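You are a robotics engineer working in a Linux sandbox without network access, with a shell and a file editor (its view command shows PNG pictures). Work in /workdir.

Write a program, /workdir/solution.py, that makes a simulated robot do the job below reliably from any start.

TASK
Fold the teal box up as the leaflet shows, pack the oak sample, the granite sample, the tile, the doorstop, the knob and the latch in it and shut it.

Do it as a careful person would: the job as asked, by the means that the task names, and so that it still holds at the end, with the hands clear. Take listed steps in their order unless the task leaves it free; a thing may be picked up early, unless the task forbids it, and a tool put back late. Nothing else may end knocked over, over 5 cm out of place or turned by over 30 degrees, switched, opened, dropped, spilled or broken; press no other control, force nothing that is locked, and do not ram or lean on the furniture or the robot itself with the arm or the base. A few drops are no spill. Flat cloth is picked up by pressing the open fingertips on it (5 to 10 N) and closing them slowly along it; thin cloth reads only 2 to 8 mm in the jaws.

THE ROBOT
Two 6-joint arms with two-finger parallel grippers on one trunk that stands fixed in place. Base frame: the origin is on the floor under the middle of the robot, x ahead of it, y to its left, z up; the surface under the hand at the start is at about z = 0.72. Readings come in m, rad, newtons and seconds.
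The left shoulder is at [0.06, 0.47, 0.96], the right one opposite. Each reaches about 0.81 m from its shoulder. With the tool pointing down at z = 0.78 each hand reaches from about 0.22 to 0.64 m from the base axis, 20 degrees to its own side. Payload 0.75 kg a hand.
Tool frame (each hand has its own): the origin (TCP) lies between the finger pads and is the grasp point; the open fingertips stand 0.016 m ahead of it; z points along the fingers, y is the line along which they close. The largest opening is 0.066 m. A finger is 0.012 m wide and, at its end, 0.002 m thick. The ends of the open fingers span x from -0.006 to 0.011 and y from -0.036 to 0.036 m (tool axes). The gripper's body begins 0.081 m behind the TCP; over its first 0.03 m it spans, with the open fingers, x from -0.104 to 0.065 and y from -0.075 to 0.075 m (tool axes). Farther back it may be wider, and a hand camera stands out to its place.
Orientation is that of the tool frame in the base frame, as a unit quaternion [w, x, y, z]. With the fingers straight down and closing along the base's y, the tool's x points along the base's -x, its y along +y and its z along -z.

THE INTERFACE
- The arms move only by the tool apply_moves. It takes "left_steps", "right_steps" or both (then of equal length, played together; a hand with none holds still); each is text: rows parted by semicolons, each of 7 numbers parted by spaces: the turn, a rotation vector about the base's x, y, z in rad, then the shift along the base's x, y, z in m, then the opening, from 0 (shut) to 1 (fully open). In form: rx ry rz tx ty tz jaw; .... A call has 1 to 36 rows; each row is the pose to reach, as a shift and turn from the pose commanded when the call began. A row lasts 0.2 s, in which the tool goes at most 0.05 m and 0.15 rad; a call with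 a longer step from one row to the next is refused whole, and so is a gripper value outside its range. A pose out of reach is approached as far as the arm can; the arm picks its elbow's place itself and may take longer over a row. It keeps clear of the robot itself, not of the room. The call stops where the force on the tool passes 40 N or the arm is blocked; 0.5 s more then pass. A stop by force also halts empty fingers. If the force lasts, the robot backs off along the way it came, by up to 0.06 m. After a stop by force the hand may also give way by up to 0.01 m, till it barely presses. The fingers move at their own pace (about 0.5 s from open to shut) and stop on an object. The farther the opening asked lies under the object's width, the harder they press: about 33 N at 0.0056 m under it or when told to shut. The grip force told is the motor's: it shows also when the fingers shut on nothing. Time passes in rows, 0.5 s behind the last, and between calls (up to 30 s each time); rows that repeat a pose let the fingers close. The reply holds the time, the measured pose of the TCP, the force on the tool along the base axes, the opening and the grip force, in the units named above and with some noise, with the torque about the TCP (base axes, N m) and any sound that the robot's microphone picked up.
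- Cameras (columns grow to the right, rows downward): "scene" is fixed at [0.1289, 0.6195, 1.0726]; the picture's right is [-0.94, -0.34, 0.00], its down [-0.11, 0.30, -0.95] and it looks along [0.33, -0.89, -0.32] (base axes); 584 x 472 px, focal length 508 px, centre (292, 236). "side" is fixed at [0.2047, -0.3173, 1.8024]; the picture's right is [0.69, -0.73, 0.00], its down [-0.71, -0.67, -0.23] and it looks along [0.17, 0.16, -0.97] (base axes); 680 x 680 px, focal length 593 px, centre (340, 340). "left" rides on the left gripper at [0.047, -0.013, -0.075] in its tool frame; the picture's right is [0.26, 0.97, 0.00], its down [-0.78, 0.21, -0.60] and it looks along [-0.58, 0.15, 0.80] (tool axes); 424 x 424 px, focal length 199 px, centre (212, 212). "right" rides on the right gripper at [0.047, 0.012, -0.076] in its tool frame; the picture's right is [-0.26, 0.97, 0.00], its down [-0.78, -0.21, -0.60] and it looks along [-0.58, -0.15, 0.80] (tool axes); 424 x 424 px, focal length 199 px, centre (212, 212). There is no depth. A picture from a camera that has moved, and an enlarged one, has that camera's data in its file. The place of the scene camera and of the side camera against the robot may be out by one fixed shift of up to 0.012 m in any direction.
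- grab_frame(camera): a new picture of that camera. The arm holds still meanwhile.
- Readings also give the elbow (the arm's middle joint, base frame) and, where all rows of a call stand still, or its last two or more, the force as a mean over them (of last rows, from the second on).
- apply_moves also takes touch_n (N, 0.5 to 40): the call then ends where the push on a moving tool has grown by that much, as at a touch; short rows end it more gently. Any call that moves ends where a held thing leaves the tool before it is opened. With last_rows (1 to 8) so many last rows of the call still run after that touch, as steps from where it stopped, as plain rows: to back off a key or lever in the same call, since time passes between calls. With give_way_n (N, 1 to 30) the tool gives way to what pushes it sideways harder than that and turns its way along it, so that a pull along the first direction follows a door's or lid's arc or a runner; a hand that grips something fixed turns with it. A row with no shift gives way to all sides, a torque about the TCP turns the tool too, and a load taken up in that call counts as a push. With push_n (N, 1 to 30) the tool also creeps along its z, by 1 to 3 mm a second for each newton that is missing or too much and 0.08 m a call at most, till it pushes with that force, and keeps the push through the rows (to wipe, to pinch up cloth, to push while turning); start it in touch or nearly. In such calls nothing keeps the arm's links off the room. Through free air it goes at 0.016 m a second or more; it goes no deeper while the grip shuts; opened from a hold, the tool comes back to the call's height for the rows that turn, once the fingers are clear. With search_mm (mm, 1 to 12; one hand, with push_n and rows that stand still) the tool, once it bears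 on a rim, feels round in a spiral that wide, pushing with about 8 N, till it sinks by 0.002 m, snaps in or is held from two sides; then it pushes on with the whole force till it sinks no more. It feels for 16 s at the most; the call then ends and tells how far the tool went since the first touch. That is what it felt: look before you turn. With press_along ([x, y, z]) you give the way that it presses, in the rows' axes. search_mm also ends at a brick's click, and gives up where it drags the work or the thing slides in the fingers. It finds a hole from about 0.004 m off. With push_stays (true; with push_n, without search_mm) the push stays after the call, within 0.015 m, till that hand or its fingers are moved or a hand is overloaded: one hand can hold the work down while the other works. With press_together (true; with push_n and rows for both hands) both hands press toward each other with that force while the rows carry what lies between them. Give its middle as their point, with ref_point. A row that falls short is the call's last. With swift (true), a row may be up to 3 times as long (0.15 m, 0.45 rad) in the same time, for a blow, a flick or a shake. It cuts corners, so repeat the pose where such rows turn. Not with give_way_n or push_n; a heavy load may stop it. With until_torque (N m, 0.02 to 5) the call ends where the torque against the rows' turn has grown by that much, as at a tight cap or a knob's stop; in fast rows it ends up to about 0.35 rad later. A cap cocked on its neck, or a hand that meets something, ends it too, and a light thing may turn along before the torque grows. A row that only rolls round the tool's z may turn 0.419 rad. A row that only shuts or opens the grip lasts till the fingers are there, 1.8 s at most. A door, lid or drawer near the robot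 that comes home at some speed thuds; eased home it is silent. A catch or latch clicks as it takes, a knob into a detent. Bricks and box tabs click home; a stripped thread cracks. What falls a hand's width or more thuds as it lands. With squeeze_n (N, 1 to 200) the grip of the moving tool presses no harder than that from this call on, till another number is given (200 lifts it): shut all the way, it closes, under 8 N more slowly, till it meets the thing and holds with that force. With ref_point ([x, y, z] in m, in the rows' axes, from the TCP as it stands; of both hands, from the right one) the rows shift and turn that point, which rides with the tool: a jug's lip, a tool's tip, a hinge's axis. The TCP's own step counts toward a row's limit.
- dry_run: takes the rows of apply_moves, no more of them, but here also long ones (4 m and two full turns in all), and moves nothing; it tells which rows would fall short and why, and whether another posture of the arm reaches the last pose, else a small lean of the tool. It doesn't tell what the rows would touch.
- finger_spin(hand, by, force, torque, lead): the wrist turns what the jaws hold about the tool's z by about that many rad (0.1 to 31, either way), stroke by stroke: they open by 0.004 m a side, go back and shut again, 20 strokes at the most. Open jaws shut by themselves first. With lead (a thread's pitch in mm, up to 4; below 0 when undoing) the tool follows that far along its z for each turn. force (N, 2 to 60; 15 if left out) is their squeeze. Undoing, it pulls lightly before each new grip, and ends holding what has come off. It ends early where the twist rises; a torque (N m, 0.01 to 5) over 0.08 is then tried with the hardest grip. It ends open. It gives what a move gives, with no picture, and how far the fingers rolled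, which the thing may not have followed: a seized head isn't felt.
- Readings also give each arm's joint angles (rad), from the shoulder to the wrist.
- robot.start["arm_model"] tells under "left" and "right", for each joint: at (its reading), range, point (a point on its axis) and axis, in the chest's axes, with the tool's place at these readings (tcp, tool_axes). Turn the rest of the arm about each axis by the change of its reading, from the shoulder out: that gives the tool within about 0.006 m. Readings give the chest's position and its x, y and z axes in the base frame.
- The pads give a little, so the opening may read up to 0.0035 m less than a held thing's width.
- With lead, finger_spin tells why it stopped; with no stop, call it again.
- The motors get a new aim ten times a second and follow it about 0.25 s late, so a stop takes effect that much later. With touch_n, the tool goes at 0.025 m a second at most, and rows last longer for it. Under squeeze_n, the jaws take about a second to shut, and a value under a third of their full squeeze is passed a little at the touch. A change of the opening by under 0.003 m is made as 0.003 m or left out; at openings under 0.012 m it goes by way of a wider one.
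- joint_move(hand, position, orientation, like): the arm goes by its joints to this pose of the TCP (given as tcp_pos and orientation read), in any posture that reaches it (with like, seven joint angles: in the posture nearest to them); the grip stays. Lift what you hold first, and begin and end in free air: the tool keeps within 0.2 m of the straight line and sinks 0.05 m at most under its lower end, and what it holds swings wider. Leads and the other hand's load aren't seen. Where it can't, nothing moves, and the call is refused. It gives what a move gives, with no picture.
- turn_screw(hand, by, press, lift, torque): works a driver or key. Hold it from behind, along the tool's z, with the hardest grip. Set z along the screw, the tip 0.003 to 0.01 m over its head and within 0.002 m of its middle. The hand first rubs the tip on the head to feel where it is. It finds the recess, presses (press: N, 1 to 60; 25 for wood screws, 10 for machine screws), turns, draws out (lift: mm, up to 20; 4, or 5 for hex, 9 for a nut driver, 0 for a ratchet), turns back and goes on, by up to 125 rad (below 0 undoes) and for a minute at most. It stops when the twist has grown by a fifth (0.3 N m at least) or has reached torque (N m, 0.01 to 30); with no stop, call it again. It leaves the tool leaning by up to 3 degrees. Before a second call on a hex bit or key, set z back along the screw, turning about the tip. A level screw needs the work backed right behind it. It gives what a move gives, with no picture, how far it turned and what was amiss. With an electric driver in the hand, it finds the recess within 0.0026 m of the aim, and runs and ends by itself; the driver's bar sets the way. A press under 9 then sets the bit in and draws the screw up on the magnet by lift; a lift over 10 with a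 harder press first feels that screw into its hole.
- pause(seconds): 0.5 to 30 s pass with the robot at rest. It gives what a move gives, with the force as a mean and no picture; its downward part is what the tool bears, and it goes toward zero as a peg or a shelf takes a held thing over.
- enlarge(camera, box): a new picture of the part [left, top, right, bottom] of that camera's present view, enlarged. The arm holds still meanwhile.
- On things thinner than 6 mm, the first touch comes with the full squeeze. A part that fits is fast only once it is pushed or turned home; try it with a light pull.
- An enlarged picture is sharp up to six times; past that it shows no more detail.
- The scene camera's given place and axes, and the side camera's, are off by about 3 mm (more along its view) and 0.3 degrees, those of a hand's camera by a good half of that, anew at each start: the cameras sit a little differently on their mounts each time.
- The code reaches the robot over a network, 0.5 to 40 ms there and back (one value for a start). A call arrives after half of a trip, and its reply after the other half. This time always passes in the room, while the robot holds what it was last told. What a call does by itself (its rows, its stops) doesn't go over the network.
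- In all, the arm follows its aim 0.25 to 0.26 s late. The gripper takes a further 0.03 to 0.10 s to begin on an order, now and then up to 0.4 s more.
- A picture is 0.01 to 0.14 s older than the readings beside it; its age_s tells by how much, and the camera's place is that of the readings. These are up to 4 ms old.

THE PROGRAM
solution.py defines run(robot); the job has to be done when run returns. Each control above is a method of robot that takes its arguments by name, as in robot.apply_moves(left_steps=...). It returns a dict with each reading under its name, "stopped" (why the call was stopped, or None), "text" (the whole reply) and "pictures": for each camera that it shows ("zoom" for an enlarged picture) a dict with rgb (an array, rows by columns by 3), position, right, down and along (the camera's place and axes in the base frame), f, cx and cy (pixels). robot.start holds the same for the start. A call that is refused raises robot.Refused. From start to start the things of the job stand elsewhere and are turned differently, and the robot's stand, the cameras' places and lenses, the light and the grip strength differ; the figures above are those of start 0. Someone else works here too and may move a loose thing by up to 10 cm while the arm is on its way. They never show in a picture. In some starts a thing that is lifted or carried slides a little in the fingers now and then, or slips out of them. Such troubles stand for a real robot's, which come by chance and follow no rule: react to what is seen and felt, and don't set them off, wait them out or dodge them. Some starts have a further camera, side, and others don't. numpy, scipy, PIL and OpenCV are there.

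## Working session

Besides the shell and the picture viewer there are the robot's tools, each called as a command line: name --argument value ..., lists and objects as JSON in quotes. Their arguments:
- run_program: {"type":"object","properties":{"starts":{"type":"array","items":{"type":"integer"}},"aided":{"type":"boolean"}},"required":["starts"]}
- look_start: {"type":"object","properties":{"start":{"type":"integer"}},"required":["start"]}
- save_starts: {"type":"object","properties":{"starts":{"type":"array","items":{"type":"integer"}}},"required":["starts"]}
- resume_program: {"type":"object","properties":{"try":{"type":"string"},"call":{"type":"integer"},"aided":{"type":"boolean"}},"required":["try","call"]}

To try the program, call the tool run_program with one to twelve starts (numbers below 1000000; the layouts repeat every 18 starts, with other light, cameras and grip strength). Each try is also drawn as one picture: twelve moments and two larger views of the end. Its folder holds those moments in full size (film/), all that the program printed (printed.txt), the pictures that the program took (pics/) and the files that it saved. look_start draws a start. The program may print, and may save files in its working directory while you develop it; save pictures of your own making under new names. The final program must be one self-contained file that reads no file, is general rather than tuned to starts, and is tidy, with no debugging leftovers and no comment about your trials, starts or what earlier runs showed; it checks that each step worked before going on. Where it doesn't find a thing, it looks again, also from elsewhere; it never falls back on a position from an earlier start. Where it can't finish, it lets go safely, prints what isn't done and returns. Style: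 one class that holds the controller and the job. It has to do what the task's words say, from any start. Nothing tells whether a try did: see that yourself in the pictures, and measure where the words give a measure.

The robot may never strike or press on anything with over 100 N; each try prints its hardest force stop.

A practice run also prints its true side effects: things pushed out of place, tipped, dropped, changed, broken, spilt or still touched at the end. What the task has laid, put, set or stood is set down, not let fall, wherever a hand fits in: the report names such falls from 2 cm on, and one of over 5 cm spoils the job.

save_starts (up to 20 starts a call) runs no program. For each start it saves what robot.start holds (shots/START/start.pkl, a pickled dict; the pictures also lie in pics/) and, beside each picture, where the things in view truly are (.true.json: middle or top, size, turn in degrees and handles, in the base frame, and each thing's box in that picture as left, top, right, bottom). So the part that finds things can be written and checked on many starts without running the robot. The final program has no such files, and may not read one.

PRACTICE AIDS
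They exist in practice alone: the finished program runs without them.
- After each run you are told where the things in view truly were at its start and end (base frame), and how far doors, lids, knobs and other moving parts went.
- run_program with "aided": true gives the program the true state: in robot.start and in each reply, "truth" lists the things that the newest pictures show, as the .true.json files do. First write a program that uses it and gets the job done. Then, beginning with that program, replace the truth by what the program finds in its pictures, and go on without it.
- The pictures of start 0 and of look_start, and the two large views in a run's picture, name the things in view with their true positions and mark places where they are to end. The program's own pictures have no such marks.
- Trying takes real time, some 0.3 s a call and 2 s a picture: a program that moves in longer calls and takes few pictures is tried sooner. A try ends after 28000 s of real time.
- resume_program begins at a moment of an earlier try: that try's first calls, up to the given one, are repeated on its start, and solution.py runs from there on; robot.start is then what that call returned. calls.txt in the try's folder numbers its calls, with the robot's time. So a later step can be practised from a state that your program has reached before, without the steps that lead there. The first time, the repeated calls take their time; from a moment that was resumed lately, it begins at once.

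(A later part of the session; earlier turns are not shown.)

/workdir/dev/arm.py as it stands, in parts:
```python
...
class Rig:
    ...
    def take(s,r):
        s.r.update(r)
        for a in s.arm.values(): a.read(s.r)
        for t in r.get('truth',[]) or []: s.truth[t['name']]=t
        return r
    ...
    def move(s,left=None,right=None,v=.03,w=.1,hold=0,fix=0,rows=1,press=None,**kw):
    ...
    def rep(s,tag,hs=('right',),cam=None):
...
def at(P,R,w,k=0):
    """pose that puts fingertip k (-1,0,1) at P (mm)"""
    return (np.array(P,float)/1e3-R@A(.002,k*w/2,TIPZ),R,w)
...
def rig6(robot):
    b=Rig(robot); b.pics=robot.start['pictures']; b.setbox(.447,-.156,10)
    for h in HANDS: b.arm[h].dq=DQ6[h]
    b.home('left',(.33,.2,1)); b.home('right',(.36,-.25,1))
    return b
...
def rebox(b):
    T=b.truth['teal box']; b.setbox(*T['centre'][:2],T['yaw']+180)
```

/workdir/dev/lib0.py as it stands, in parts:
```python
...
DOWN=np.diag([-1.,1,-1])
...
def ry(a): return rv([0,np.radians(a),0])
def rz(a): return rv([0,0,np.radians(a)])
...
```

```bash
cd /workdir/dev; cat lib0.py kin0.py arm.py
```

```text
import numpy as np, pickle, time
from scipy.spatial.transform import Rotation as Rot
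np.set_printoptions(precision=4, suppress=True, linewidth=200)
DOWN=np.diag([-1.,1,-1])
def rv(v): return Rot.from_rotvec(v).as_matrix()
def rx(a): return rv([np.radians(a),0,0])
def ry(a): return rv([0,np.radians(a),0])
def rz(a): return rv([0,0,np.radians(a)])
def logR(R): return Rot.from_matrix(R).as_rotvec()
def qm(q): return Rot.from_quat([q[1],q[2],q[3],q[0]]).as_matrix()
def A(*a): return np.array(a,float)
class Bot:
    def __init__(s,robot):
        s.robot=robot; s.r=dict(robot.start); s.log=[]
        s.cmd={h:s.pose(h) for h in('left','right')}
        s.jaw={h:min(1,s.r[h+'_width']/0.0659) for h in('left','right')}
        s.truth={}; s.take(robot.start)
    def take(s,r):
        s.r.update(r)
        for t in r.get('truth',[]) or []: s.truth[t['name']]=t
        s.log.append({k:v for k,v in r.items() if k!='pictures'})
        return r
    def pose(s,h): return np.array(s.r[h+'_tcp_pos']),qm(s.r[h+'_orientation'])
    def go(s,left=None,right=None,v=0.03,w=0.12,hold=0,**kw):
        """lists of (p,R,jaw) waypoints, both hands in step"""
        way={h:([x] if isinstance(x,tuple) else x) for h,x in(('left',left),('right',right)) if x is not None}
        cur={h:(*s.cmd[h],s.jaw[h]) for h in way}; rows={h:[] for h in way}
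        for i in range(max(len(x) for x in way.values())):
            nxt={}
            n=1
            for h in way:
                p,R,j=way[h][min(i,len(way[h])-1)]
                p=cur[h][0] if p is None else np.array(p,float); R=cur[h][1] if R is None else R; j=cur[h][2] if j is None else j
                nxt[h]=(p,R,j)
                n=max(n,int(np.ceil(np.linalg.norm(p-cur[h][0])/v)),int(np.ceil(np.linalg.norm(logR(R@cur[h][1].T))/w)))
            for h in way:
                d=logR(nxt[h][1]@cur[h][1].T)
                for k in range(1,n+1):
                    t=k/n
                    rows[h].append((cur[h][0]+t*(nxt[h][0]-cur[h][0]),rv(t*d)@cur[h][1],cur[h][2]+t*(nxt[h][2]-cur[h][2])))
            cur=nxt
        for h in way: rows[h]+=[rows[h][-1]]*hold
        N=len(next(iter(rows.values())))
        for a in range(0,N,36):
            args={}
            for h in way:
                p0,R0=s.cmd[h]
                args[h+'_steps']='; '.join(' '.join('%.5f'%x for x in (*logR(R@R0.T),*(p-p0),j)) for p,R,j in rows[h][a:a+36])
            r=s.take(s.robot.apply_moves(**args,**kw))
            for h in way:
                p,R,j=rows[h][a:a+36][-1]; s.cmd[h]=(p,R); s.jaw[h]=j
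            if r['stopped']:
                print('STOP',r['stopped'])
                for h in way: s.cmd[h]=s.pose(h)
                break
        return r
    def show(s,tag='',hs=('left','right')):
        o=f"[{tag}] t={s.r['t']}"
        for h in hs:
            p,R=s.pose(h)
            o+=f" {h[0]}: p={p} e={np.round((p-s.cmd[h][0])*1000,1)} er={np.round(np.degrees(logR(R@s.cmd[h][1].T)),1)} F={s.r[h+'_force']} w={s.r[h+'_width']}"
        print(o)
    def angles(s,r=None):
        r=r or s.r
        print('    ',{t['name'][9:]:t['now'] for t in r.get('truth',[]) if 'now' in t},[(t['centre'],t['yaw'],t['tilt']) for t in r.get('truth',[]) if t['name']=='teal box'])
    def grab(s,c): return s.take(s.robot.grab_frame(camera=c))
    def zoom(s,c,box): return s.take(s.robot.enlarge(camera=c,box=[int(b) for b in box]))
    def zoom_at(s,c,P,half):
        pic=s.robot.start['pictures'][c] if c in s.robot.start['pictures'] else s.grab(c)['pictures'][c]
        d=np.array(P)-pic['position']; z=d@pic['along']
        u=pic['cx']+pic['f']*(d@pic['right'])/z; v=pic['cy']+pic['f']*(d@pic['down'])/z; k=pic['f']*half/z
        H,W=pic['rgb'].shape[:2]; kx=k*W/H
        u=np.clip(u,kx,W-kx); v=np.clip(v,k,H-k)
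        return s.zoom(c,[u-kx,v-k,u+kx,v+k])
    def save(s): pickle.dump(s.log,open('log.pkl','wb'))
class Kin:
    def __init__(s,start,h):
        m=start['arm_model'][h]; k=[0,1,3,4,5,6]
        C=np.array(start['chest axes'],float).T; c=np.array(start['chest position'],float)
        C=np.eye(3); c=A(0,0,.96)
        s.at=np.array(m['at'])[k]; s.lim=np.array(m['range'])[k]
        s.pt=np.array(m['point'])[k]@C.T+c; s.ax=np.array(m['axis'])[k]@C.T; s.ax/=np.linalg.norm(s.ax,axis=1,keepdims=True)
        s.p0=C@m['tcp']+c; s.R0=C@Rot.from_matrix(np.array(m['tool_axes']).T).as_matrix()
    def fk(s,q,full=False):
        Rs=Rot.from_rotvec(s.ax*(q-s.at)[:,None]).as_matrix(); R=np.eye(3); t=np.zeros(3); ax=np.empty((6,3)); pt=np.empty((6,3))
        for i in range(6):
            ax[i]=R@s.ax[i]; pt[i]=R@s.pt[i]+t
            R=R@Rs[i]; t=pt[i]-R@s.pt[i]
        p=R@s.p0+t
        if full: return p,R@s.R0,np.vstack([np.cross(ax,p-pt).T,ax.T]),pt
        return p,R@s.R0
    def ik(s,p,R,q):
        q=np.array(q,float)
        for _ in range(40):
            pp,RR,J,_=s.fk(q,True); e=np.r_[p-pp,logR(R@RR.T)]
            if abs(e).max()<2e-5: break
            d=np.linalg.solve(J.T@J+1e-5*np.eye(6),J.T@e); q=q+d*min(1,.4/abs(d).max())
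        return q,np.linalg.norm(e[:3])+.2*np.linalg.norm(e[3:])
def jq(r,h): return np.array(r[h+'_joint angles'])[[0,1,3,4,5,6]]
TIPZ=0.015; SPAN=0.0659; TABLE=.72
HANDS=('left','right')
class Arm:
    """one arm: its aim, its friction state and its calibration"""
    def __init__(s,start,h):
        s.h=h; s.K=Kin(start,h); s.dq=np.zeros(6); s.way=np.zeros(6); s.trim=np.zeros((2,6)); s.press=0.; s.read(start)
        s.want=s.q.copy(); s.cmd=s.seen; s.jaw=s.width
    def read(s,r):
        h=s.h; s.seen=(np.array(r[h+'_tcp_pos']),qm(r[h+'_orientation'])); s.q=s.K.ik(*s.seen,jq(r,h))[0]
        s.width=r[h+'_width']; s.force=np.array(r[h+'_force']); s.grip=r[h+'_grip_force']
    def pose(s): return s.K.fk(s.q+s.dq)
    def aim(s): return s.K.fk(s.want+s.dq)
    def lead(s,q,way):
        p,R,J,pt=s.K.fk(q,True); ax=J[4-3+2:,:].T if 0 else J[3:].T
        load=-np.cross(ax[1],1.2*(pt[2]-pt[1])+.9*(p-.2*R[:,2]-pt[1])+1.1*(p-.11*R[:,2]-pt[1]))[2]/1.04
        up=A(2,-4.5*load,1,4,3,2)/1e3+s.trim[0]; down=A(-2.3,-29.5*load,-13,-2,-5,-5)/1e3+s.trim[1]
        arm=np.cross(ax,p+TIPZ*R[:,2]-pt)[:,2]
        return (up*(1+way)+down*(1-way))/2-s.press*arm/A(150,300,230,25,170,15)
    def step(s,q):
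        s.way=np.clip(s.way+(q-s.want)/.0007,-1,1); s.want=q
        return s.K.fk(q+s.lead(q,s.way))
class Rig:
    def __init__(s,robot,start=None):
        s.robot=robot; s.arm={h:Arm(start or robot.start,h) for h in HANDS}; s.truth={}; s.r={}; s.take(robot.start); s.setbox(0,0,0)
    def setbox(s,x,y,yaw): s.B=rz(yaw); s.o=A(x,y,TABLE); s.box=A(x,y,yaw)
    def take(s,r):
        s.r.update(r)
        for a in s.arm.values(): a.read(s.r)
        for t in r.get('truth',[]) or []: s.truth[t['name']]=t
        return r
    def home(s,h,p):
        a=s.arm[h]; q0=a.q; s.take(s.robot.joint_move(hand=h,position=list(p),orientation=[0,0,1,0])); a.cmd=(A(*p),DOWN); a.want=a.q.copy(); a.way=np.sign(a.q-q0)
    def send(s,rows,**kw):
        n=len(next(iter(rows.values())))
        for i in range(0,n,36):
            args={}
            for h,rs in rows.items():
                p0,R0=s.arm[h].cmd
                args[h+'_steps']='; '.join(' '.join('%.5f'%x for x in (*logR(R@R0.T),*(p-p0),min(1,max(0,j/SPAN)))) for p,R,j in rs[i:i+36])
            r=s.take(s.robot.apply_moves(**args,**kw))
            for h,rs in rows.items():
                a=s.arm[h]; a.cmd=rs[i:i+36][-1][:2]
                if r['stopped']: a.cmd=a.seen; a.want=a.q.copy()
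            if r['stopped']: print('STOP',r['stopped']); break
        return r
    def move(s,left=None,right=None,v=.03,w=.1,hold=0,fix=0,rows=1,press=None,**kw):
        least=rows
        """waypoints (p,R,width) in the box frame"""
        way={h:([x] if isinstance(x,tuple) else x) for h,x in(('left',left),('right',right)) if x is not None}
        cur={h:(*s.arm[h].aim(),s.arm[h].jaw) for h in way}; rows={h:[] for h in way}
        for i in range(max(map(len,way.values()))):
            nxt={}; n=least
            for h in way:
                p,R,j=way[h][min(i,len(way[h])-1)]
                nxt[h]=(cur[h][0] if p is None else s.o+s.B@p,cur[h][1] if R is None else s.B@R,cur[h][2] if j is None else j)
                n=max(n,int(np.ceil(np.linalg.norm(nxt[h][0]-cur[h][0])/v)),int(np.ceil(np.linalg.norm(logR(nxt[h][1]@cur[h][1].T))/w)))
            for h in way:
                a=s.arm[h]; (p0,R0,j0),(p1,R1,j1)=cur[h],nxt[h]; d=logR(R1@R0.T)
                f0=a.press
                for t in (np.arange(n)+1)/n:
                    if press is not None: a.press=f0+t*(press-f0)
                    q,e=a.K.ik(p0+t*(p1-p0),rv(t*d)@R0,a.want+a.dq)
                    if e>.001 or (q<a.K.lim[:,0]).any() or (q>a.K.lim[:,1]).any(): print('REACH',h,round(e,4),q)
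                    rows[h].append((*a.step(q-a.dq),j0+t*(j1-j0)))
                a.jaw=j1
            cur=nxt
        for h in way: rows[h]+=[rows[h][-1]]*hold
        r=s.send(rows,**kw)
        if fix and not r['stopped']: r=s.settle(list(way),fix) or r
        return r
    def settle(s,hs,times=2,tol=.0012):
        r=None
        for _ in range(times):
            rows={}
            for h in hs:
                a=s.arm[h]; (p,R),(p1,R1)=a.pose(),a.aim()
                if np.linalg.norm(p+R[:,2]*TIPZ-p1-R1[:,2]*TIPZ)<tol and np.linalg.norm(logR(R@R1.T))<.015: continue
                e=a.want-a.q; big=abs(e)>A(1,.8,1,2.5,2,4)/1e3
                a.trim[(a.way<0)*1,np.arange(6)]+=np.clip(e,-.008,.008)*big*np.where(e*a.way>0,.9,.5)
                a.way=np.where(big,np.sign(e),a.way); rows[h]=[(*a.step(a.want),a.jaw)]
            if not rows: break
            r=s.send(rows)
        return r
    def true(s,h):
        p,R=s.arm[h].pose(); return s.B.T@(p-s.o),s.B.T@R
    def tips(s,h):
        p,R=s.true(h); w=s.arm[h].width/2
        return np.array([p+R@A(.002,k*w,TIPZ) for k in(-1,1)])
    def grab(s,c): return s.take(s.robot.grab_frame(camera=c))
    def zoom_at(s,c,P,half):
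        pic=s.pics[c] if c in ('scene','side') else s.grab(c)['pictures'][c]
        d=s.o+s.B@A(*P)-pic['position']; z=d@pic['along']
        u=pic['cx']+pic['f']*(d@pic['right'])/z; v=pic['cy']+pic['f']*(d@pic['down'])/z; k=pic['f']*half/z
        H,W=pic['rgb'].shape[:2]; kx=k*W/H
        u=np.clip(u,kx,W-kx); v=np.clip(v,k,H-k)
        return s.take(s.robot.enlarge(camera=c,box=[int(b) for b in(u-kx,v-k,u+kx,v+k)]))
    def rep(s,tag,hs=('right',),cam=None):
        if cam: s.grab(cam)
        o=f'[{tag}] '
        for h in hs:
            a=s.arm[h]; e=s.B.T@(a.pose()[0]-a.aim()[0])*1e3
            o+=f"{h[0]} tips {np.round(s.tips(h)*1e3,1).tolist()} e={np.round(e,1)} F={np.round(s.B.T@a.force,0)} g={a.grip} "
        T=s.r.get('truth',[])
        o+=str({t['name'][9:]:t['now'] for t in T if 'now' in t and abs(t['now'])>.25})+str([(np.round(s.B.T@(t['centre']-s.o)*1e3).tolist(),round((t['yaw']-s.box[2])%360-180),t['tilt']) for t in T if t['name']=='teal box'])
        if 'sound' in s.r['text']: o+=' '+[l for l in s.r['text'].split('\n') if 'sound' in l][0]
        print(o)
def at(P,R,w,k=0):
    """pose that puts fingertip k (-1,0,1) at P (mm)"""
    return (np.array(P,float)/1e3-R@A(.002,k*w/2,TIPZ),R,w)
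DQ6={'right':A(10.5,8.8,-12.1,-26,4.3,-4.3)/1e3,'left':A(3.6,-11.2,11.2,-15.5,-13.9,-2.6)/1e3}
def rig6(robot):
    b=Rig(robot); b.pics=robot.start['pictures']; b.setbox(.447,-.156,10)
    for h in HANDS: b.arm[h].dq=DQ6[h]
    b.home('left',(.33,.2,1)); b.home('right',(.36,-.25,1))
    return b
def again(robot):
    st=pickle.loads(START6); b=Rig(robot,dict(robot.start,arm_model=st['arm_model'])); b.pics=st['pictures']
    for h in HANDS:
        a=b.arm[h]; a.dq=DQ6[h]; p,R=a.seen; q=Rot.from_matrix(R).as_quat()
        b.take(robot.joint_move(hand=h,position=list(p+[0,0,.02]),orientation=list(q[[3,0,1,2]]))); a.cmd=(p+[0,0,.02],R); a.want=a.q.copy()
    return b
def rebox(b):
    T=b.truth['teal box']; b.setbox(*T['centre'][:2],T['yaw']+180)
```

```bash
cd /workdir/dev; cat vis0.py off.py e13.py e12.py mont.py lay.py; cat mk last
```

```text
import cv2
THICK=0.003
def mirror(poly): return [(-x,y) for x,y in poly][::-1]
def sym(half): return half+mirror(half)
def _panels():
    P={'floor':(None,None,None,sym([(96.5,-101.5),(96.5,101.5)])),
       'front':('floor',(0,101.5),(0,1),sym([(96.5,101.5),(98,107),(98,150.5)])),
       'rim':('front',(0,150.5),(0,1),sym([(93.8,150.5),(93.8,157.3)])),
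       'inner':('rim',(0,157.3),(0,1),sym([(93.8,157.3),(91,203.5),(71,203.5),(69,206.3),(38,206.3),(36,203.5)])),
       'back':('floor',(0,-101.5),(0,-1),sym([(96.3,-151),(96.3,-101.5)])),
       'lid':('back',(0,-151),(0,-1),sym([(92.5,-344),(92.5,-151)])),
       'tuck':('lid',(0,-343),(0,-1),sym([(75.5,-385),(86,-343)]))}
    half={'side':('floor',(96.5,0),(1,0),[(96.5,-99),(145.5,-99),(145.5,99),(96.5,99)]),
          'fear':('side',(0,98.2),(0,1),[(100,98.2),(143.7,98.2),(143.7,136.5),(134.5,157),(100,157)]),
          'bear':('side',(0,-98.2),(0,-1),[(100,-155),(134.3,-155),(143.5,-135.5),(143.5,-98.2),(100,-98.2)]),
          'wing':('lid',(91,0),(1,0),[(91,-337.5),(133,-321.5),(133,-202),(122,-181),(114,-170.5),(107,-164),(100,-160),(91,-157.5)])}
    for n,(par,h,d,poly) in half.items():
        for s,k in(('+',1),('-',-1)):
            P[n+s]=(par+s if par=='side' else par,(k*h[0],h[1]),(k*d[0],d[1]),poly if k>0 else mirror(poly))
    return {n:(par,h and A(h[0],h[1],THICK*500)/1000,d and A(d[1],-d[0],0),np.array(poly)/1000) for n,(par,h,d,poly) in P.items()}
PANELS=_panels()
def frames(ang):
    F={}
    for n,(par,h,ax,_) in PANELS.items():
        if par is None: F[n]=(np.eye(3),np.zeros(3)); continue
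        R=rv(ax*np.radians(ang.get(n,0.))); Rp,tp=F[par]
        F[n]=(Rp@R,tp+Rp@(h-R@h))
    return F
def _samples(step=0.004):
    pts=[];tan=[];own=[]
    for i,(n,(_,_,_,poly)) in enumerate(PANELS.items()):
        for a,b in zip(poly,np.roll(poly,-1,0)):
            L=np.linalg.norm(b-a)
            if L<0.006: continue
            k=max(1,int(L/step)-1)
            for t in (np.arange(k)+1)/(k+1):
                for z in(0,THICK):
                    pts.append([*(a+t*(b-a)),z]);tan.append([*(b-a)/L,0]);own.append(i)
    return np.array(pts),np.array(tan),np.array(own)
EDGE,EDGE_DIR,EDGE_OF=_samples()
class Cam:
    def __init__(s,pic):
        s.rgb=pic['rgb']; s.p=np.array(pic['position'],float); s.f=pic['f']; s.c=A(pic['cx'],pic['cy'])-.5
        s.R=Rot.from_matrix(np.array([pic['right'],pic['down'],pic['along']],float).T).as_matrix()
    def moved(s,d,about):
        import copy; o=copy.copy(s); Q=rv(d[3:]); o.R=Q@s.R; o.p=about+d[:3]+Q@(s.p-about); return o
    def proj(s,P):
        q=(P-s.p)@s.R
        return s.c+s.f*q[...,:2]/np.maximum(q[...,2:],1e-3),q[...,2]
    def ray(s,uv):
        uv=np.asarray(uv,float); return np.concatenate([(uv-s.c)/s.f,np.ones(uv.shape[:-1]+(1,))],-1)@s.R.T
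    def on_plane(s,uv,z):
        d=s.ray(uv); return s.p+d*((z-s.p[2])/d[...,2])[...,None]
def world_frames(pose,ang):
    B=rz(pose[2]); o=A(pose[0],pose[1],.72)
    return [(B@R,o+B@t) for R,t in frames(ang).values()]
def place(F,P,own):
    R=np.array([f[0] for f in F]); t=np.array([f[1] for f in F])
    return np.einsum('nij,nj->ni',R[own],P)+t[own]
def inside(poly,q):
    a=poly[:,None,:]; b=np.roll(poly,-1,0)[:,None,:]
    with np.errstate(divide='ignore',invalid='ignore'):
        x=a[...,0]+(q[:,1]-a[...,1])*(b[...,0]-a[...,0])/(b[...,1]-a[...,1])
    return (((a[...,1]>q[:,1])!=(b[...,1]>q[:,1]))&(q[:,0]<x)).sum(0)%2==1
def hits(F,o,d):
    """depth of the nearest panel along rays o+t d, and which"""
    best=np.full(len(d),np.inf); who=np.full(len(d),-1)
    for i,((R,t),pan) in enumerate(zip(F,PANELS.values())):
        ol=(o-t)@R; dl=d@R
        for z in(0,THICK):
            with np.errstate(divide='ignore',invalid='ignore'): k=(z-ol[2])/dl[:,2]
            m=(k>0)&(k<best); 
            if m.any():
                m[m]=inside(pan[3],ol[:2]+k[m,None]*dl[m,:2]); best[m]=k[m]; who[m]=i
    return best,who
def sample(img,uv): return cv2.remap(img,uv[...,0].astype('f'),uv[...,1].astype('f'),cv2.INTER_LINEAR,borderMode=cv2.BORDER_REPLICATE)
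def tealness(rgb):
    f=cv2.GaussianBlur(rgb.astype('f'),(0,0),.7)
    return (f[...,1]-f[...,0])/(f[...,1]+f[...,0]+20),f
def outline(cam,F):
    P=place(F,EDGE,EDGE_OF); uv,z=cam.proj(P)
    u2,_=cam.proj(place(F,EDGE+1e-4*EDGE_DIR,EDGE_OF)); t=u2-uv; t/=np.linalg.norm(t,axis=1,keepdims=True)+1e-12
    n=t[:,::-1]*[1,-1]
    H,W=cam.rgb.shape[:2]
    ok=(z>.02)&(uv>3).all(1)&(uv[:,0]<W-4)&(uv[:,1]<H-4)
    idx=np.flatnonzero(ok); uv=uv[idx]; n=n[idx]
    a=hits(F,cam.p,cam.ray(uv+.05*n))[1]>=0; b=hits(F,cam.p,cam.ray(uv-.05*n))[1]>=0
    n[a]*=-1; k=a!=b
    idx,uv,n=idx[k],uv[k],n[k]
    # top and bottom edge of one place: keep the outer
    d=np.full(len(EDGE),np.nan); full,_=cam.proj(P)
    k=((uv-full[idx^1])*n).sum(1)>=0
    idx,uv,n=idx[k],uv[k],n[k]
    k=np.ones(len(idx),bool)
    for o in(1.5,3.5): k&=hits(F,cam.p,cam.ray(uv+o*n))[1]<0
    return idx[k],uv[k],n[k]
def match(cam,F,reach):
    if not hasattr(cam,'teal'): cam.teal,cam.img=tealness(cam.rgb)
    idx,uv,n=outline(cam,F)
    if not len(idx): return idx,uv,n
    s=np.arange(-reach-3,reach+3.01,.5); line=uv[:,None]+s[:,None]*n[:,None]
    T=sample(cam.teal,line); C=sample(cam.img,line)
    G=C[...,1]-C[...,0]; V=C.max(-1); wood=(C[...,0]-C[...,2])/(C[...,0]+C[...,2]+20)
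    k=5
    score=(G[:,k-2:-k-2]-G[:,k+2:len(s)-k+2])*(T[:,:-2*k]>.12)*(T[:,2*k:]<.03)*((V[:,2*k:]>55)|(wood[:,2*k:]>.2))
    score=score*np.exp(-.5*(s[k:-k]/reach)**2)
    j=score.argmax(1); good=score.max(1)>6; j=j+k; r=np.arange(len(j))
    win=G[r[:,None],j[:,None]+np.arange(-k,k+1)]; dg=np.maximum(win[:,:-1]-win[:,1:],0)**2
    off=s[j]+(dg*(np.arange(-k,k)+.5)*.5).sum(1)/(dg.sum(1)+1e-9)
    return idx[good],(uv+off[:,None]*n)[good],n[good]
def fit(cams,abouts,pose,ang,free={},pose_sd=(1e-5,1e-5,1e-3),cam_sd=(.01,3.),reaches=(25,15,8,5,3,2,2)):
    names=list(free); nc=len(cams)
    for c in cams:
        if not hasattr(c,'teal'): c.teal,c.img=tealness(c.rgb)
    sd=np.concatenate([pose_sd,[free[n] for n in names]]+[[cam_sd[0]]*3+[np.radians(cam_sd[1])]*3]*nc)
    x=np.zeros(len(sd)); m=3+len(names)
    def unpack(x):
        y=x*sd; a=dict(ang)
        for n,v in zip(names,y[3:m]): a[n]=a.get(n,0)+v
        return np.array(pose)+y[:3],a,[c.moved(y[m+6*i:m+6*i+6],abouts[i]) for i,c in enumerate(cams)]
    for reach in reaches:
        p,a,cs=unpack(x); F=world_frames(p,a); M=[match(c,F,reach) for c in cs]
        def res(x):
            p,a,cs=unpack(x); F=world_frames(p,a)
            return np.concatenate([((c.proj(place(F,EDGE[i],EDGE_OF[i]))[0]-uv)*n).sum(1) for c,(i,uv,n) in zip(cs,M)])
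        r=res(x); J=np.array([(res(x+1e-3*e)-r)/1e-3 for e in np.eye(len(x))]).T; dx=np.zeros(len(x))
        for _ in range(6):
            w=1/(1+((r+J@dx)/(reach*.3))**2)/(1+reach*.3)**2
            Hs=J.T@(w[:,None]*J)+np.eye(len(x)); dx=-np.linalg.solve(Hs,J.T@(w*r)+x)
        x=x+dx
    r=res(x); p,a,cs=unpack(x)
    return dict(pose=p,ang=a,cams=cs,d=(x*sd)[m:].reshape(-1,6),n=int((abs(r)<1).sum()),N=len(r),rms=float(np.sqrt(np.mean(np.minimum(r**2,4)))) if len(r) else 9,M=M,r=r,sd=np.sqrt(np.diag(np.linalg.inv(Hs)))*sd)
def draw(cam,pose,ang,M=None,k=2):
    im=cv2.resize(cam.rgb,None,fx=k,fy=k,interpolation=cv2.INTER_CUBIC); F=world_frames(pose,ang)
    P=place(F,EDGE,EDGE_OF); uv,z=cam.proj(P); d=P-cam.p; vis=(hits(F,cam.p,d)[0]>.995)&(z>.02)
    for u in uv[vis]:
        if abs(u).max()<3000: cv2.circle(im,tuple(np.round((u+.5)*k-.5).astype(int)),0,(255,0,0),-1)
    if M is not None:
        for u in M[1]: cv2.circle(im,tuple(np.round((u+.5)*k-.5).astype(int)),1,(255,255,0),-1)
    return im
import json,glob,sys,os
from PIL import Image
exec(open('/workdir/dev/lib0.py').read()); exec(open('/workdir/dev/vis0.py').read())
def loadpic(f):
    j=json.load(open(f[:-4]+'.json')); j['rgb']=np.array(Image.open(f).convert('RGB')); return j
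def grid(ims,cols,out):
    H=max(i.shape[0] for i in ims); W=max(i.shape[1] for i in ims)
    ims=[np.pad(i,((0,H-i.shape[0]),(0,W-i.shape[1]),(0,0))) for i in ims]; ims+=[ims[0]*0]*(-len(ims)%cols)
    Image.fromarray(np.vstack([np.hstack(ims[i:i+cols]) for i in range(0,len(ims),cols)])).save(out)
exec(open('/workdir/dev/kin0.py').read())
def run(robot):
    b=rig6(robot); a=b.arm['right']
    R0=rz(90)@DOWN   # tool y = -X ; k=-1 inner finger
    Y=-60
    def P(t,w,x=-85,z=3,wg=61): 
        p,R,_=at((x,Y,z),ry(t)@R0,wg/1e3,-1); return p,R,w/1e3
    b.move(right=[P(-2,65.9,z=80),P(-2,65.9,z=6)],fix=2)
    b.move(right=P(-2,65.9),press=20,rows=4); b.rep('z')
    b.move(right=P(-2,0),squeeze_n=7,hold=2); b.rep('sq w%.1f'%(a.width*1e3))
    for t in(3,8,13,18,24,30,37,44):
        b.move(right=P(t,0,wg=a.width*1e3),w=.02); b.rep('t%.1f w%.1f'%(t,a.width*1e3))
        if a.width<.04: return
    b.move(right=P(t,65.9),press=0); b.rep('open')
    b.move(right=[P(t,65.9,z=40),P(0,65.9,z=60)]); b.rep('up')
def run(robot):
    b=rig6(robot); D=[]
    for h,P,Rs in(('right',(-80,-60),[DOWN,ry(35)@DOWN,ry(-35)@rz(90)@DOWN,rx(40)@DOWN,rx(-25)@DOWN]),('left',(-60,170),[rx(-20)@DOWN,rx(-45)@DOWN,rx(-20)@ry(-30)@DOWN])):
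        a=b.arm[h]
        for R in Rs:
            b.move(**{h:[at((*P,60),R,0),at((*P,15),R,0)]},fix=1)
            for z in(9,6,3,0,-3,-6,-10,-14):
                b.move(**{h:at((*P,z),R,0)},v=.004,hold=2)
                D.append((h,a.K.ik(*a.cmd,a.q)[0],a.q.copy(),a.want.copy(),a.way.copy(),a.force.copy(),np.array(b.r[h+'_ft_torque']),b.tips(h)[0]))
                if np.linalg.norm(a.force)>24: break
            b.rep('z%d'%z,(h,)); b.move(**{h:at((*P,60),R,0)})
        b.move(**{h:at((P[0],P[1]*2-100*(h=='right'),250),DOWN,0)})
    pickle.dump(D,open('k.pkl','wb'))
import sys,cv2,numpy as np
out,cols,w=sys.argv[1],int(sys.argv[2]),int(sys.argv[3])
ims=[]
for f in sys.argv[4:]:
    im=cv2.imread(f); im=cv2.resize(im,(w,int(im.shape[0]*w/im.shape[1])),interpolation=cv2.INTER_AREA if w<im.shape[1] else cv2.INTER_CUBIC)
    cv2.putText(im,f.split('/')[-1][:-4],(4,16),0,.5,(0,255,255),1); ims.append(im)
rows=[]
for i in range(0,len(ims),cols):
    r=ims[i:i+cols]; H=max(x.shape[0] for x in r)
    r=[np.pad(x,((0,H-x.shape[0]),(0,0),(0,0))) for x in r]+[np.zeros((H,w,3),np.uint8)]*(cols-len(r))
    rows.append(np.hstack(r))
cv2.imwrite(out,np.vstack(rows))
exec(open('off.py').read())
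ims=[]
for st in range(18):
    s=pickle.load(open(f'../shots/{st}/start.pkl','rb')); c=Cam(s['pictures']['side']); k=.0032
    X,Y=np.meshgrid(np.arange(.85,.05,-k),np.arange(.5,-.8,-k),indexing='ij')
    uv,_=c.proj(np.stack([X,Y,X*0+.72],-1)); im=cv2.remap(c.rgb,uv[...,0].astype('f'),uv[...,1].astype('f'),cv2.INTER_LINEAR)
    px=lambda x,y:(int((.5-y)/k),int((.85-x)/k))
    for x in(.2,.4,.6): cv2.line(im,px(x,.5),px(x,-.8),(255,255,255),1)
    for y in(0,-.4): cv2.line(im,px(.85,y),px(0,y),(255,255,255),1)
    cv2.putText(im,str(st),(3,20),0,.7,(255,255,0),2); ims.append(im)
    L=[t for f in glob.glob(f'../shots/{st}/pics/*.true.json') for t in json.load(open(f))['things'] if 'leaflet' in t['name']]
    if L: print(st,L[0]['centre'],L[0]['size'],L[0]['yaw'])
grid(ims,3,'../v/a.png')
#!/bin/bash
cd /workdir/dev; cat "$@" > ../solution.py; python3 -m py_compile ../solution.py
#!/bin/bash
cat $(ls -d /workdir/runs/* | tail -1)/printed.txt | cut -c1-${1:-190}
```

View /workdir/start0/pics/000_side.png

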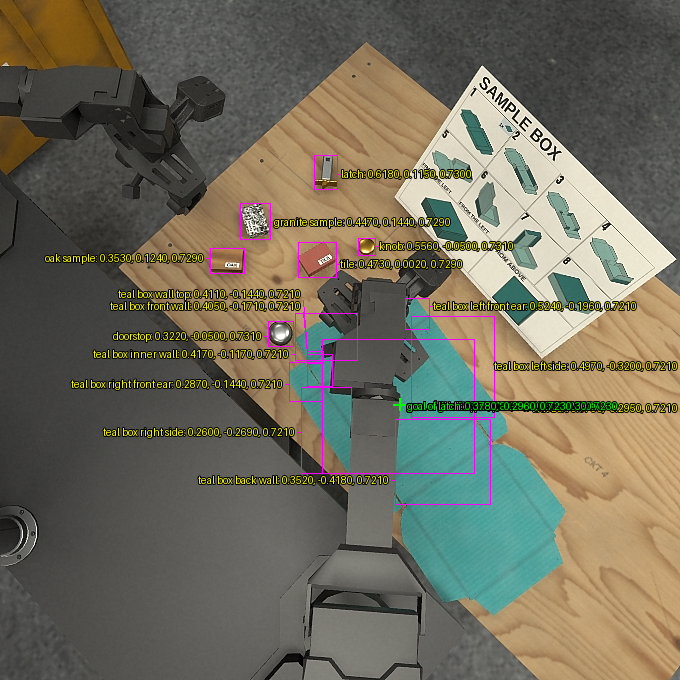

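View /workdir/start0/pics/000_scene.png

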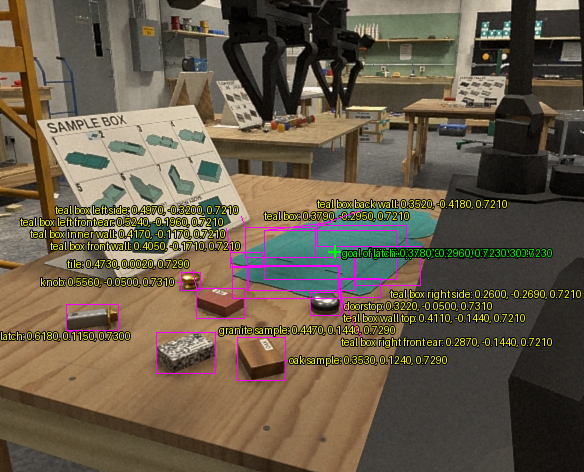

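```bash
cd /workdir/dev; cat > e14.py <<'E'
def run(robot):
    b=rig6(robot); a=b.arm['right']
    R0=rz(90)@DOWN   # tool y = -X ; k=-1 inner finger
    Y=-60
    def P(t,w,x=-85,z=3,wg=61): 
        p,R,_=at((x,Y,z),ry(t)@R0,wg/1e3,-1); return p,R,w/1e3
    for t0,sq,pr,w,T in((-2.8,7,20,.1,30),(-2.8,12,26,.1,30),(-3.5,12,26,.14,30),(-3.5,16,28,.14,30)):
        rebox(b)
        b.move(right=[P(t0,65.9,z=50),P(t0,65.9,z=6)],fix=2)
        b.move(right=P(t0,65.9),press=pr,rows=4); b.rep('z')
        b.move(right=P(t0,0),squeeze_n=sq,hold=2); b.rep('sq w%.1f'%(a.width*1e3))
        b.move(right=P(T,0,wg=a.width*1e3-1),w=w); b.rep('t%.1f w%.1f'%(T,a.width*1e3))
        ok=a.width>.04
        if ok:
            b.take(robot.pause(seconds=1)); b.rep('wait')
            b.take(robot.pause(seconds=2)); b.rep('wait')
        b.move(right=P(T,65.9),press=0); b.rep('open')
        b.move(right=[P(T,65.9,z=40),P(0,65.9,z=60)]); b.rep('up')
        if ok: break
E
./mk lib0.py kin0.py arm.py e14.py
```

```text
(no output)
```

run_program --starts '[6]' --aided true

```text
start 6: the program crashed; ended at 35 s after 24 calls; force stops 2, the hardest at 50 N; side effects: none; picture: runs/024_start6/film.png
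truly, at the start (base frame, m): teal box middle [0.447, -0.156, 0.721], turned -170.0 degrees; oak sample middle [0.268, 0.173, 0.729], turned -67.0 degrees; teal box inside top [0.447, -0.158, 0.723], turned -170.0 degrees; granite sample middle [0.565, 0.218, 0.729], turned -100.0 degrees; tile middle [0.437, 0.289, 0.729], turned 39.0 degrees; doorstop middle [0.36, 0.123, 0.731], turned -65.0 degrees; knob middle [0.588, 0.107, 0.731], turned -72.0 degrees; latch middle [0.464, 0.148, 0.73], turned 172.0 degrees; teal box right front ear middle [0.306, -0.051, 0.721], turned to -0.0 degrees (shut 90.0, open 0.0); teal box right side middle [0.327, -0.177, 0.721], turned to 0.0 degrees (shut 90.0, open 0.0); teal box front wall middle [0.425, -0.032, 0.721], turned to -0.0 degrees (shut 90.0, open 0.0); teal box wall top middle [0.421, -0.004, 0.721], turned to -0.0 degrees (shut 90.0, open 0.0); teal box inner wall middle [0.416, 0.023, 0.721], turned to 0.0 degrees (shut 90.0, open 0.0); teal box right back ear middle [0.349, -0.301, 0.721], turned to 0.0 degrees (shut 90.0, open 0.0); teal box back wall middle [0.468, -0.281, 0.721], turned to -0.0 degrees (shut 90.0, open 0.0); teal box left front ear middle [0.544, -0.01, 0.721], turned to -0.0 degrees (shut 90.0, open 0.0)
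truly, at the end (base frame, m): teal box middle [0.451, -0.152, 0.722], turned -170.0 degrees; oak sample middle [0.268, 0.173, 0.729], turned -67.0 degrees; teal box inside top [0.451, -0.153, 0.723], turned -170.0 degrees; granite sample middle [0.565, 0.218, 0.729], turned -100.0 degrees; tile middle [0.437, 0.289, 0.729], turned 39.0 degrees; doorstop middle [0.36, 0.123, 0.731], turned -65.0 degrees; knob middle [0.588, 0.107, 0.731], turned -72.0 degrees; latch middle [0.464, 0.148, 0.73], turned 172.0 degrees; teal box right side middle [0.332, -0.172, 0.722], turned to 0.1 degrees (shut 90.0, open 0.0); teal box right back ear middle [0.353, -0.296, 0.722], turned to 0.1 degrees (shut 90.0, open 0.0); teal box back wall middle [0.472, -0.276, 0.722], turned to -0.0 degrees (shut 90.0, open 0.0); teal box right front ear middle [0.31, -0.046, 0.722], turned to 0.0 degrees (shut 90.0, open 0.0); teal box right lid wing middle [0.383, -0.417, 0.722], turned to 0.0 degrees (shut 90.0, open 0.0); teal box front wall middle [0.43, -0.027, 0.722], turned to 0.3 degrees (shut 90.0, open 0.0); teal box lid middle [0.492, -0.396, 0.721], turned to -0.0 degrees (shut 90.0, open 0.0); teal box wall top middle [0.425, 0.0, 0.722], turned to 0.0 degrees (shut 90.0, open 0.0)
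truly, parts that move: teal box right front ear turns from 90 (shut) to 0 (open) degrees: -0 at the start, -0 to -0 on the way, 0 at the end; teal box right side turns from 90 (shut) to 0 (open) degrees: 0 at the start, 0 to 0.1 on the way, 0.1 at the end; teal box front wall turns from 90 (shut) to 0 (open) degrees: -0 at the start, -0 to 0.3 on the way, 0.3 at the end; teal box wall top turns from 90 (shut) to 0 (open) degrees: -0 at the start, -0 to -0 on the way, 0 at the end; teal box inner wall turns from 90 (shut) to 0 (open) degrees: 0 at the start, 0 to 0 on the way, 0 at the end; teal box right back ear turns from 90 (shut) to 0 (open) degrees: 0 at the start, 0 to 0.1 on the way, 0.1 at the end; teal box back wall turns from 90 (shut) to 0 (open) degrees: -0 at the start, -0 to -0 on the way, -0 at the end; teal box left front ear turns from 90 (shut) to 0 (open) degrees: -0 at the start, -0 to -0 on the way, -0 at the end
5.9, -63.8, 22.4]] e=[ 1.  -3.2 -4.6] F=[ 1.  2. 10.] g=0.0 {}[([-7.0, -1.0, 1.0], 0, 0)]
[open] r tips [[-82.0, -59.2, 3.9], [-138.7, -59.0, 36.3]] e=[1.  0.8 1.9] F=[ 5.  2. -1.] g=0.1 {}[([1.0, 2.0, 1.0], 0, 0)]
[up] r tips [[-82.4, -60.5, 59.6], [-148.0, -60.6, 59.9]] e=[ 0.4 -0.6 -0.2] F=[ 4.  2. -3.] g=0.2 {}[([1.0, 2.0, 2.0], 0, 0)]
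[z] r tips [[-85.0, -62.1, 2.9], [-149.8, -61.7, -0.0]] e=[-1.9 -1.8 -0.1] F=[-8. -5. 37.] g=0.1 {}[([0.0, 0.0, 1.0], 0, 0)]
STOP stopped in row 1 (right hand): the force on the tool passed its limit at 43 N (the readings are from after the stop); the commanded pose is now the measured one
[sq w61.6] r tips [[-85.3, -61.5, 3.2], [-146.8, -61.2, 0.2]] e=[0. 0. 0.] F=[ 0. -0.  3.] g=0.1 {}[([0.0, 0.0, 1.0], 0, 0)]
[t30.0 w38.3] r tips [[-91.6, -63.2, 3.3], [-125.1, -63.6, 21.7]] e=[ 2.6 -3.  -5.5] F=[ 1.  1. 14.] g=0.2 {}[([-4.0, -0.0, 1.0], 0, 0)]
[open] r tips [[-84.4, -60.0, 3.6], [-140.8, -59.5, 36.5]] e=[-1.1  0.3  1.8] F=[ 1. -1.  4.] g=0.1 {'front wall': 0.3}[([2.0, 2.0, 1.0], 0, 0)]
[up] r tips [[-79.1, -56.0, 65.1], [-145.0, -56.2, 64.4]] e=[3.3 3.7 4.8] F=[ 5.  3. -2.] g=0.0 {'front wall': 0.3}[([3.0, 1.0, 2.0], 0, 0)]
[z] r tips [[-82.9, -60.1, 4.1], [-148.7, -60.2, 0.0]] e=[-0.3 -0.2  0.9] F=[-0. -1. 36.] g=0.0 {'front wall': 0.3}[([0.0, 0.0, 2.0], 0, 0)]
STOP stopped in row 1 (right hand): the force on the tool passed its limit at 50 N (the readings are from after the stop); the commanded pose is now the measured one
[sq w60.8] r tips [[-88.3, -59.5, 3.5], [-149.0, -59.8, 0.2]] e=[0. 0. 0.] F=[-2. -0.  7.] g=1.2 {'front wall': 0.3}[([0.0, 0.0, 2.0], 0, 0)]
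Traceback (most recent call last):
  File "solution.py", line 234, in run
    b.move(right=P(T,0,wg=a.width*1e3-1),w=w); b.rep('t%.1f w%.1f'%(T,a.width*1e3))
    ~~~~~~^^^^^^^^^^^^^^^^^^^^^^^^^^^^^^^^^^^
  File "solution.py", line 167, in move
    r=s.send(rows,**kw)
  File "solution.py", line 139, in send
    r=s.take(s.robot.apply_moves(**args,**kw))
             ~~~~~~~~~~~~~~~~~~~^^^^^^^^^^^^^
Refused: row 1 steps farther than a row can; nothing moved
```

```bash
cd /workdir/dev; ./last | head -14; cat ../runs/024_start6/calls.txt | cut -c1-150 | head -12
```

```text
[z] r tips [[-83.9, -61.1, 3.1], [-149.7, -61.0, 0.2]] e=[-1.3 -0.9  0.1] F=[-3. -1. 24.] g=0.0 {}[([0.0, 0.0, 1.0], 0, 0)]
[sq w59.4] r tips [[-86.2, -60.9, 2.9], [-145.5, -61.2, 0.0]] e=[-0.4 -1.  -0.1] F=[-3. -2. 22.] g=7.8 {}[([-2.0, 0.0, 1.0], 0, 0)]
[t30.0 w38.6] r tips [[-92.3, -63.1, 3.4], [-125.9, -63.8, 22.4]] e=[ 1.  -3.2 -4.6] F=[ 1.  2. 10.] g=0.0 {}[([-7.0, -1.0, 1.0], 0, 0)]
[open] r tips [[-82.0, -59.2, 3.9], [-138.7, -59.0, 36.3]] e=[1.  0.8 1.9] F=[ 5.  2. -1.] g=0.1 {}[([1.0, 2.0, 1.0], 0, 0)]
[up] r tips [[-82.4, -60.5, 59.6], [-148.0, -60.6, 59.9]] e=[ 0.4 -0.6 -0.2] F=[ 4.  2. -3.] g=0.2 {}[([1.0, 2.0, 2.0], 0, 0)]
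[z] r tips [[-85.0, -62.1, 2.9], [-149.8, -61.7, -0.0]] e=[-1.9 -1.8 -0.1] F=[-8. -5. 37.] g=0.1 {}[([0.0, 0.0, 1.0], 0, 0)]
STOP stopped in row 1 (right hand): the force on the tool passed its limit at 43 N (the readings are from after the stop); the commanded pose is now the measured one
[sq w61.6] r tips [[-85.3, -61.5, 3.2], [-146.8, -61.2, 0.2]] e=[0. 0. 0.] F=[ 0. -0.  3.] g=0.1 {}[([0.0, 0.0, 1.0], 0, 0)]
[t30.0 w38.3] r tips [[-91.6, -63.2, 3.3], [-125.1, -63.6, 21.7]] e=[ 2.6 -3.  -5.5] F=[ 1.  1. 14.] g=0.2 {}[([-4.0, -0.0, 1.0], 0, 0)]
[open] r tips [[-84.4, -60.0, 3.6], [-140.8, -59.5, 36.5]] e=[-1.1  0.3  1.8] F=[ 1. -1.  4.] g=0.1 {'front wall': 0.3}[([2.0, 2.0, 1.0], 0, 0)]
[up] r tips [[-79.1, -56.0, 65.1], [-145.0, -56.2, 64.4]] e=[3.3 3.7 4.8] F=[ 5.  3. -2.] g=0.0 {'front wall': 0.3}[([3.0, 1.0, 2.0], 0, 0)]
[z] r tips [[-82.9, -60.1, 4.1], [-148.7, -60.2, 0.0]] e=[-0.3 -0.2  0.9] F=[-0. -1. 36.] g=0.0 {'front wall': 0.3}[([0.0, 0.0, 2.0], 0, 0)]
STOP stopped in row 1 (right hand): the force on the tool passed its limit at 50 N (the readings are from after the stop); the commanded pose is now the measured one
[sq w60.8] r tips [[-88.3, -59.5, 3.5], [-149.0, -59.8, 0.2]] e=[0. 0. 0.] F=[-2. -0.  7.] g=1.2 {'front wall': 0.3}[([0.0, 0.0, 2.0], 0, 0)]
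1 1.2 s joint_move
2 2.4 s joint_move
3 6.9 s apply_moves
4 7.6 s apply_moves
5 8.4 s apply_moves
6 9.7 s apply_moves
7 15.6 s apply_moves
8 17.6 s apply_moves
9 18.8 s apply_moves
10 21.1 s apply_moves
11 22.2 s apply_moves
12 22.9 s apply_moves
```

```bash
cd /workdir/dev; for i in 6 7 8 9 10 11; do echo "## e$i"; cat e$i.py; done; ls ../runs | tail -14
```

```text
## e6
def run(robot):
    b=Exp(robot); rng=np.random.default_rng(1); D=[]
    for h,y in(('left',.2),('right',-.2)):
        r=b.take(robot.joint_move(hand=h,position=[.36,y,.95],orientation=[0,0,1,0])); b.cmd[h]=(A(.36,y,.95),DOWN)
    print(r['text']); print(robot.dry_run(right_steps='0 0 0 0.4 0 0 1')['text'])
    for (x,y,z,a,tx,ty) in [(.36,.2,.85,0,0,0),(.45,.16,.83,-90,30,0),(.3,.3,.83,90,0,-30),(.45,.45,.83,0,-20,0),(.3,.14,.83,60,45,0),(.42,.3,.83,-60,0,30)]:
        base={'right':(A(x,-y,z),rx(tx)@ry(ty)@rz(a)@DOWN),'left':(A(x,y,z),rx(-tx)@ry(ty)@rz(-a)@DOWN)}
        b.go(**{h:(*base[h],1) for h in base})
        q0={h:b.K[h].ik(*base[h],jq(b.r,h))[0] for h in base}
        dq=np.zeros(6)
        for i in range(16):
            dq=np.clip(dq+rng.normal(size=6)*A(.015,.02,.025,.04,.035,.05),-.08,.08)
            b.go(**{h:(*b.K[h].fk(q0[h]+dq),1) for h in base},hold=i%2)
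            D.append({h:(q0[h]+dq,jq(b.r,h),b.r[h+'_force'],b.r[h+'_ft_torque'],b.pose(h),i) for h in base})
    pickle.dump((D,b.log[0]),open('id.pkl','wb'))
## e7
def run(robot):
    b=Exp(robot); rng=np.random.default_rng(1); D=[]
    for h,y in(('left',.3),('right',-.3)):
        r=b.take(robot.joint_move(hand=h,position=[.36,y,.95],orientation=[0,0,1,0])); b.cmd[h]=(A(.36,y,.95),DOWN)
    for (x,y,z,a,tx,ty) in [(.36,.22,.85,0,0,0),(.45,.2,.85,-90,30,0),(.3,.3,.85,90,0,-30),(.3,.47,.85,0,0,0),(.36,.2,.85,60,45,0),(.42,.3,.85,-60,0,30),(.3,.6,.85,0,0,0),(.4,.3,.95,0,-20,0)]:
        base={'right':(A(x,-y,z),rx(tx)@ry(ty)@rz(a)@DOWN),'left':(A(x,y,z),rx(-tx)@ry(ty)@rz(-a)@DOWN)}
        b.go(**{h:(*base[h],1) for h in base})
        q0={h:b.K[h].ik(*base[h],jq(b.r,h))[0] for h in base}
        sg=np.ones(6)
        for i in range(10):
            sg=-sg if i%4 else sg*A(1,-1,1,-1,1,-1)
            dq=sg*A(.02,.03,.03,.05,.05,.05)*rng.uniform(.7,1.3,6)
            b.go(**{h:(*b.K[h].fk(q0[h]+dq),1) for h in base},hold=(i//2)%2*2,v=[.03,.008][i%3==0])
            D.append({h:(q0[h]+dq,jq(b.r,h),b.r[h+'_force'],b.r[h+'_ft_torque'],b.pose(h),i) for h in base})
    pickle.dump((D,b.log[0]),open('id.pkl','wb'))
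## e8
def run(robot):
    b=rig6(robot)
    # left holds the floor, right lifts the back end of the right side's edge
    RL=rx(-30)@rz(0)@DOWN
    b.move(left=[at((0,80,120),RL,0),at((-20,70,15),RL,0)],fix=2); b.rep('L',('left',))
    for z in(6,3,1,-1,-3,-5):
        b.move(left=at((-20,70,z),RL,0),v=.004); b.rep('L%d'%z,('left',))
    R=ry(-25)@rz(90)@DOWN   # tip leads toward +X
    k=-1 if (R[:,1][0]>0) else 1
    print(R,k)
    b.move(right=[at((-155,-70,150),R,.04,k),at((-152,-70,12),R,.04,k)],fix=2); b.rep('R')
    for z in(5,3,2,1,0,-1,-2):
        b.move(right=at((-152,-70,z),R,.04,k),v=.003); b.rep('z%d'%z)
    for x in(-149,-147,-145,-143,-141):
        b.move(right=at((x,-70,-1),R,.04,k),v=.003); b.rep('x%d'%x)
    for z in(1,3,5,8,11,14,18,22):
        x=-96.5-np.sqrt(49**2-z*z)+4.5
        b.move(right=at((x,-70,z),R,.04,k),v=.003); b.rep('up%d'%z)
    b.move(right=at((-165,-70,22),R,.04,k),v=.005); b.rep('off')
    b.take(robot.pause(seconds=3)); b.rep('wait')
## e9
def run(robot):
    b=rig6(robot); a=b.arm['right']
    R0=rz(90)@DOWN   # tool y = -X ; k=-1 inner finger
    def P(t,w,x=-85,z=3,y=0,wg=60): 
        p,R,_=at((x,y,z),ry(t)@R0,wg/1e3,-1); return p,R,w/1e3
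    for t in(-7,0):
        b.move(right=[P(t,65.9,z=30,x=-88),P(t,65.9,z=12,x=-88)],fix=2)
        for z in(8,6,4,2,0,-2):
            b.move(right=P(t,65.9,z=z,x=-88),v=.003); b.rep('t%d z%d'%(t,z))
    for sq,zz in((12,-4),):
        b.move(right=[P(-4,65.9,z=30),P(-4,65.9,z=9)],fix=2)
        b.move(right=P(-4,65.9,z=zz),v=.003); b.rep('z')
        b.move(right=P(-4,0,z=zz),squeeze_n=sq,hold=2); b.rep('sq w%.1f'%(a.width*1e3))
        for i,t in enumerate((-2,0,2,4,6,8,10,12,14,16,20,25,30)):
            b.move(right=P(t,0,z=zz),w=.008); b.rep('t%.1f w%.1f'%(t,a.width*1e3))
            if a.width<.04: break
        b.move(right=[P(t,65.9,z=5),P(t,65.9,z=30)]); b.rep('open')
## e10
def run(robot):
    b=rig6(robot); a=b.arm['right']
    R0=DOWN   # tool y = +Y ; back ear: k=+1 is the inner finger
    def P(t,w,y=-95,z=3,x=-117,wg=62): 
        p,R,_=at((x,y,z),rx(-t)@R0,wg/1e3,1); return p,R,w/1e3
    zz=-1
    for top in(10,20,30,45):
        T=b.truth['teal box']; b.setbox(*T['centre'][:2],T['yaw']+180)
        t0=max(-2.2,b.truth.get('teal box right back ear',{'now':0})['now']*.9-3)
        b.move(right=[P(t0,65.9,z=30),P(t0,65.9,z=9)],fix=2)
        b.move(right=P(t0,65.9,z=zz),v=.003); b.rep('z')
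        b.move(right=P(t0,0,z=zz),squeeze_n=7,hold=2); b.rep('sq w%.1f'%(a.width*1e3))
        for t in np.linspace(t0,top,4)[1:]:
            b.move(right=P(t,0,z=zz),w=.02); b.rep('t%.1f w%.1f'%(t,a.width*1e3))
            if a.width<.04: break
        b.move(right=P(t,65.9,z=zz)); b.rep('open')
        b.move(right=P(t,65.9,z=30)); b.rep('up')
## e11
def run(robot):
    b=again(robot); a=b.arm['right']; rebox(b); b.rep('start')
    RL=rx(-35)@rz(90)@DOWN
    b.move(left=[at((0,150,150),RL,.066),at((0,95,25),RL,.066)],fix=1)
    b.move(left=at((0,95,-6),RL,.066),v=.005); b.rep('L',('left',))
    def P(th,r,tilt,x=-119):
        d=A(0,-np.cos(np.radians(th)),np.sin(np.radians(th)))
        return at(A(x,-98.2,1.5)+r*d,rx(tilt)@DOWN,0)
    b.move(right=[P(30,130,50),P(5,75,50)],fix=2); b.rep('out')
    b.move(right=P(6,48,50),v=.01); b.rep('in')
    last=6
    for th in(40,55,70,85,85,100,115,130,145,160):
        b.move(right=[P(t,46,np.interp(t,[0,40,120,160],[50,50,10,0])) for t in np.linspace(last,th,6)]); b.rep('th%d'%th)
        if last==th: b.take(robot.pause(seconds=10)); 
        lo=max(th-65,8)
        b.move(right=[P(t,46,np.interp(t,[0,40,120,160],[50,50,10,0])) for t in np.linspace(th,lo,6)]); b.rep('   back %d'%lo); last=lo
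    b.take(robot.pause(seconds=30)); b.rep('off')
012_start13
012_start6
013_start6
014_start6
015_start6
016_start6
017_start6
018_start6
019_start6
020_start6
021_start6
022_start6
023_start6
024_start6
```

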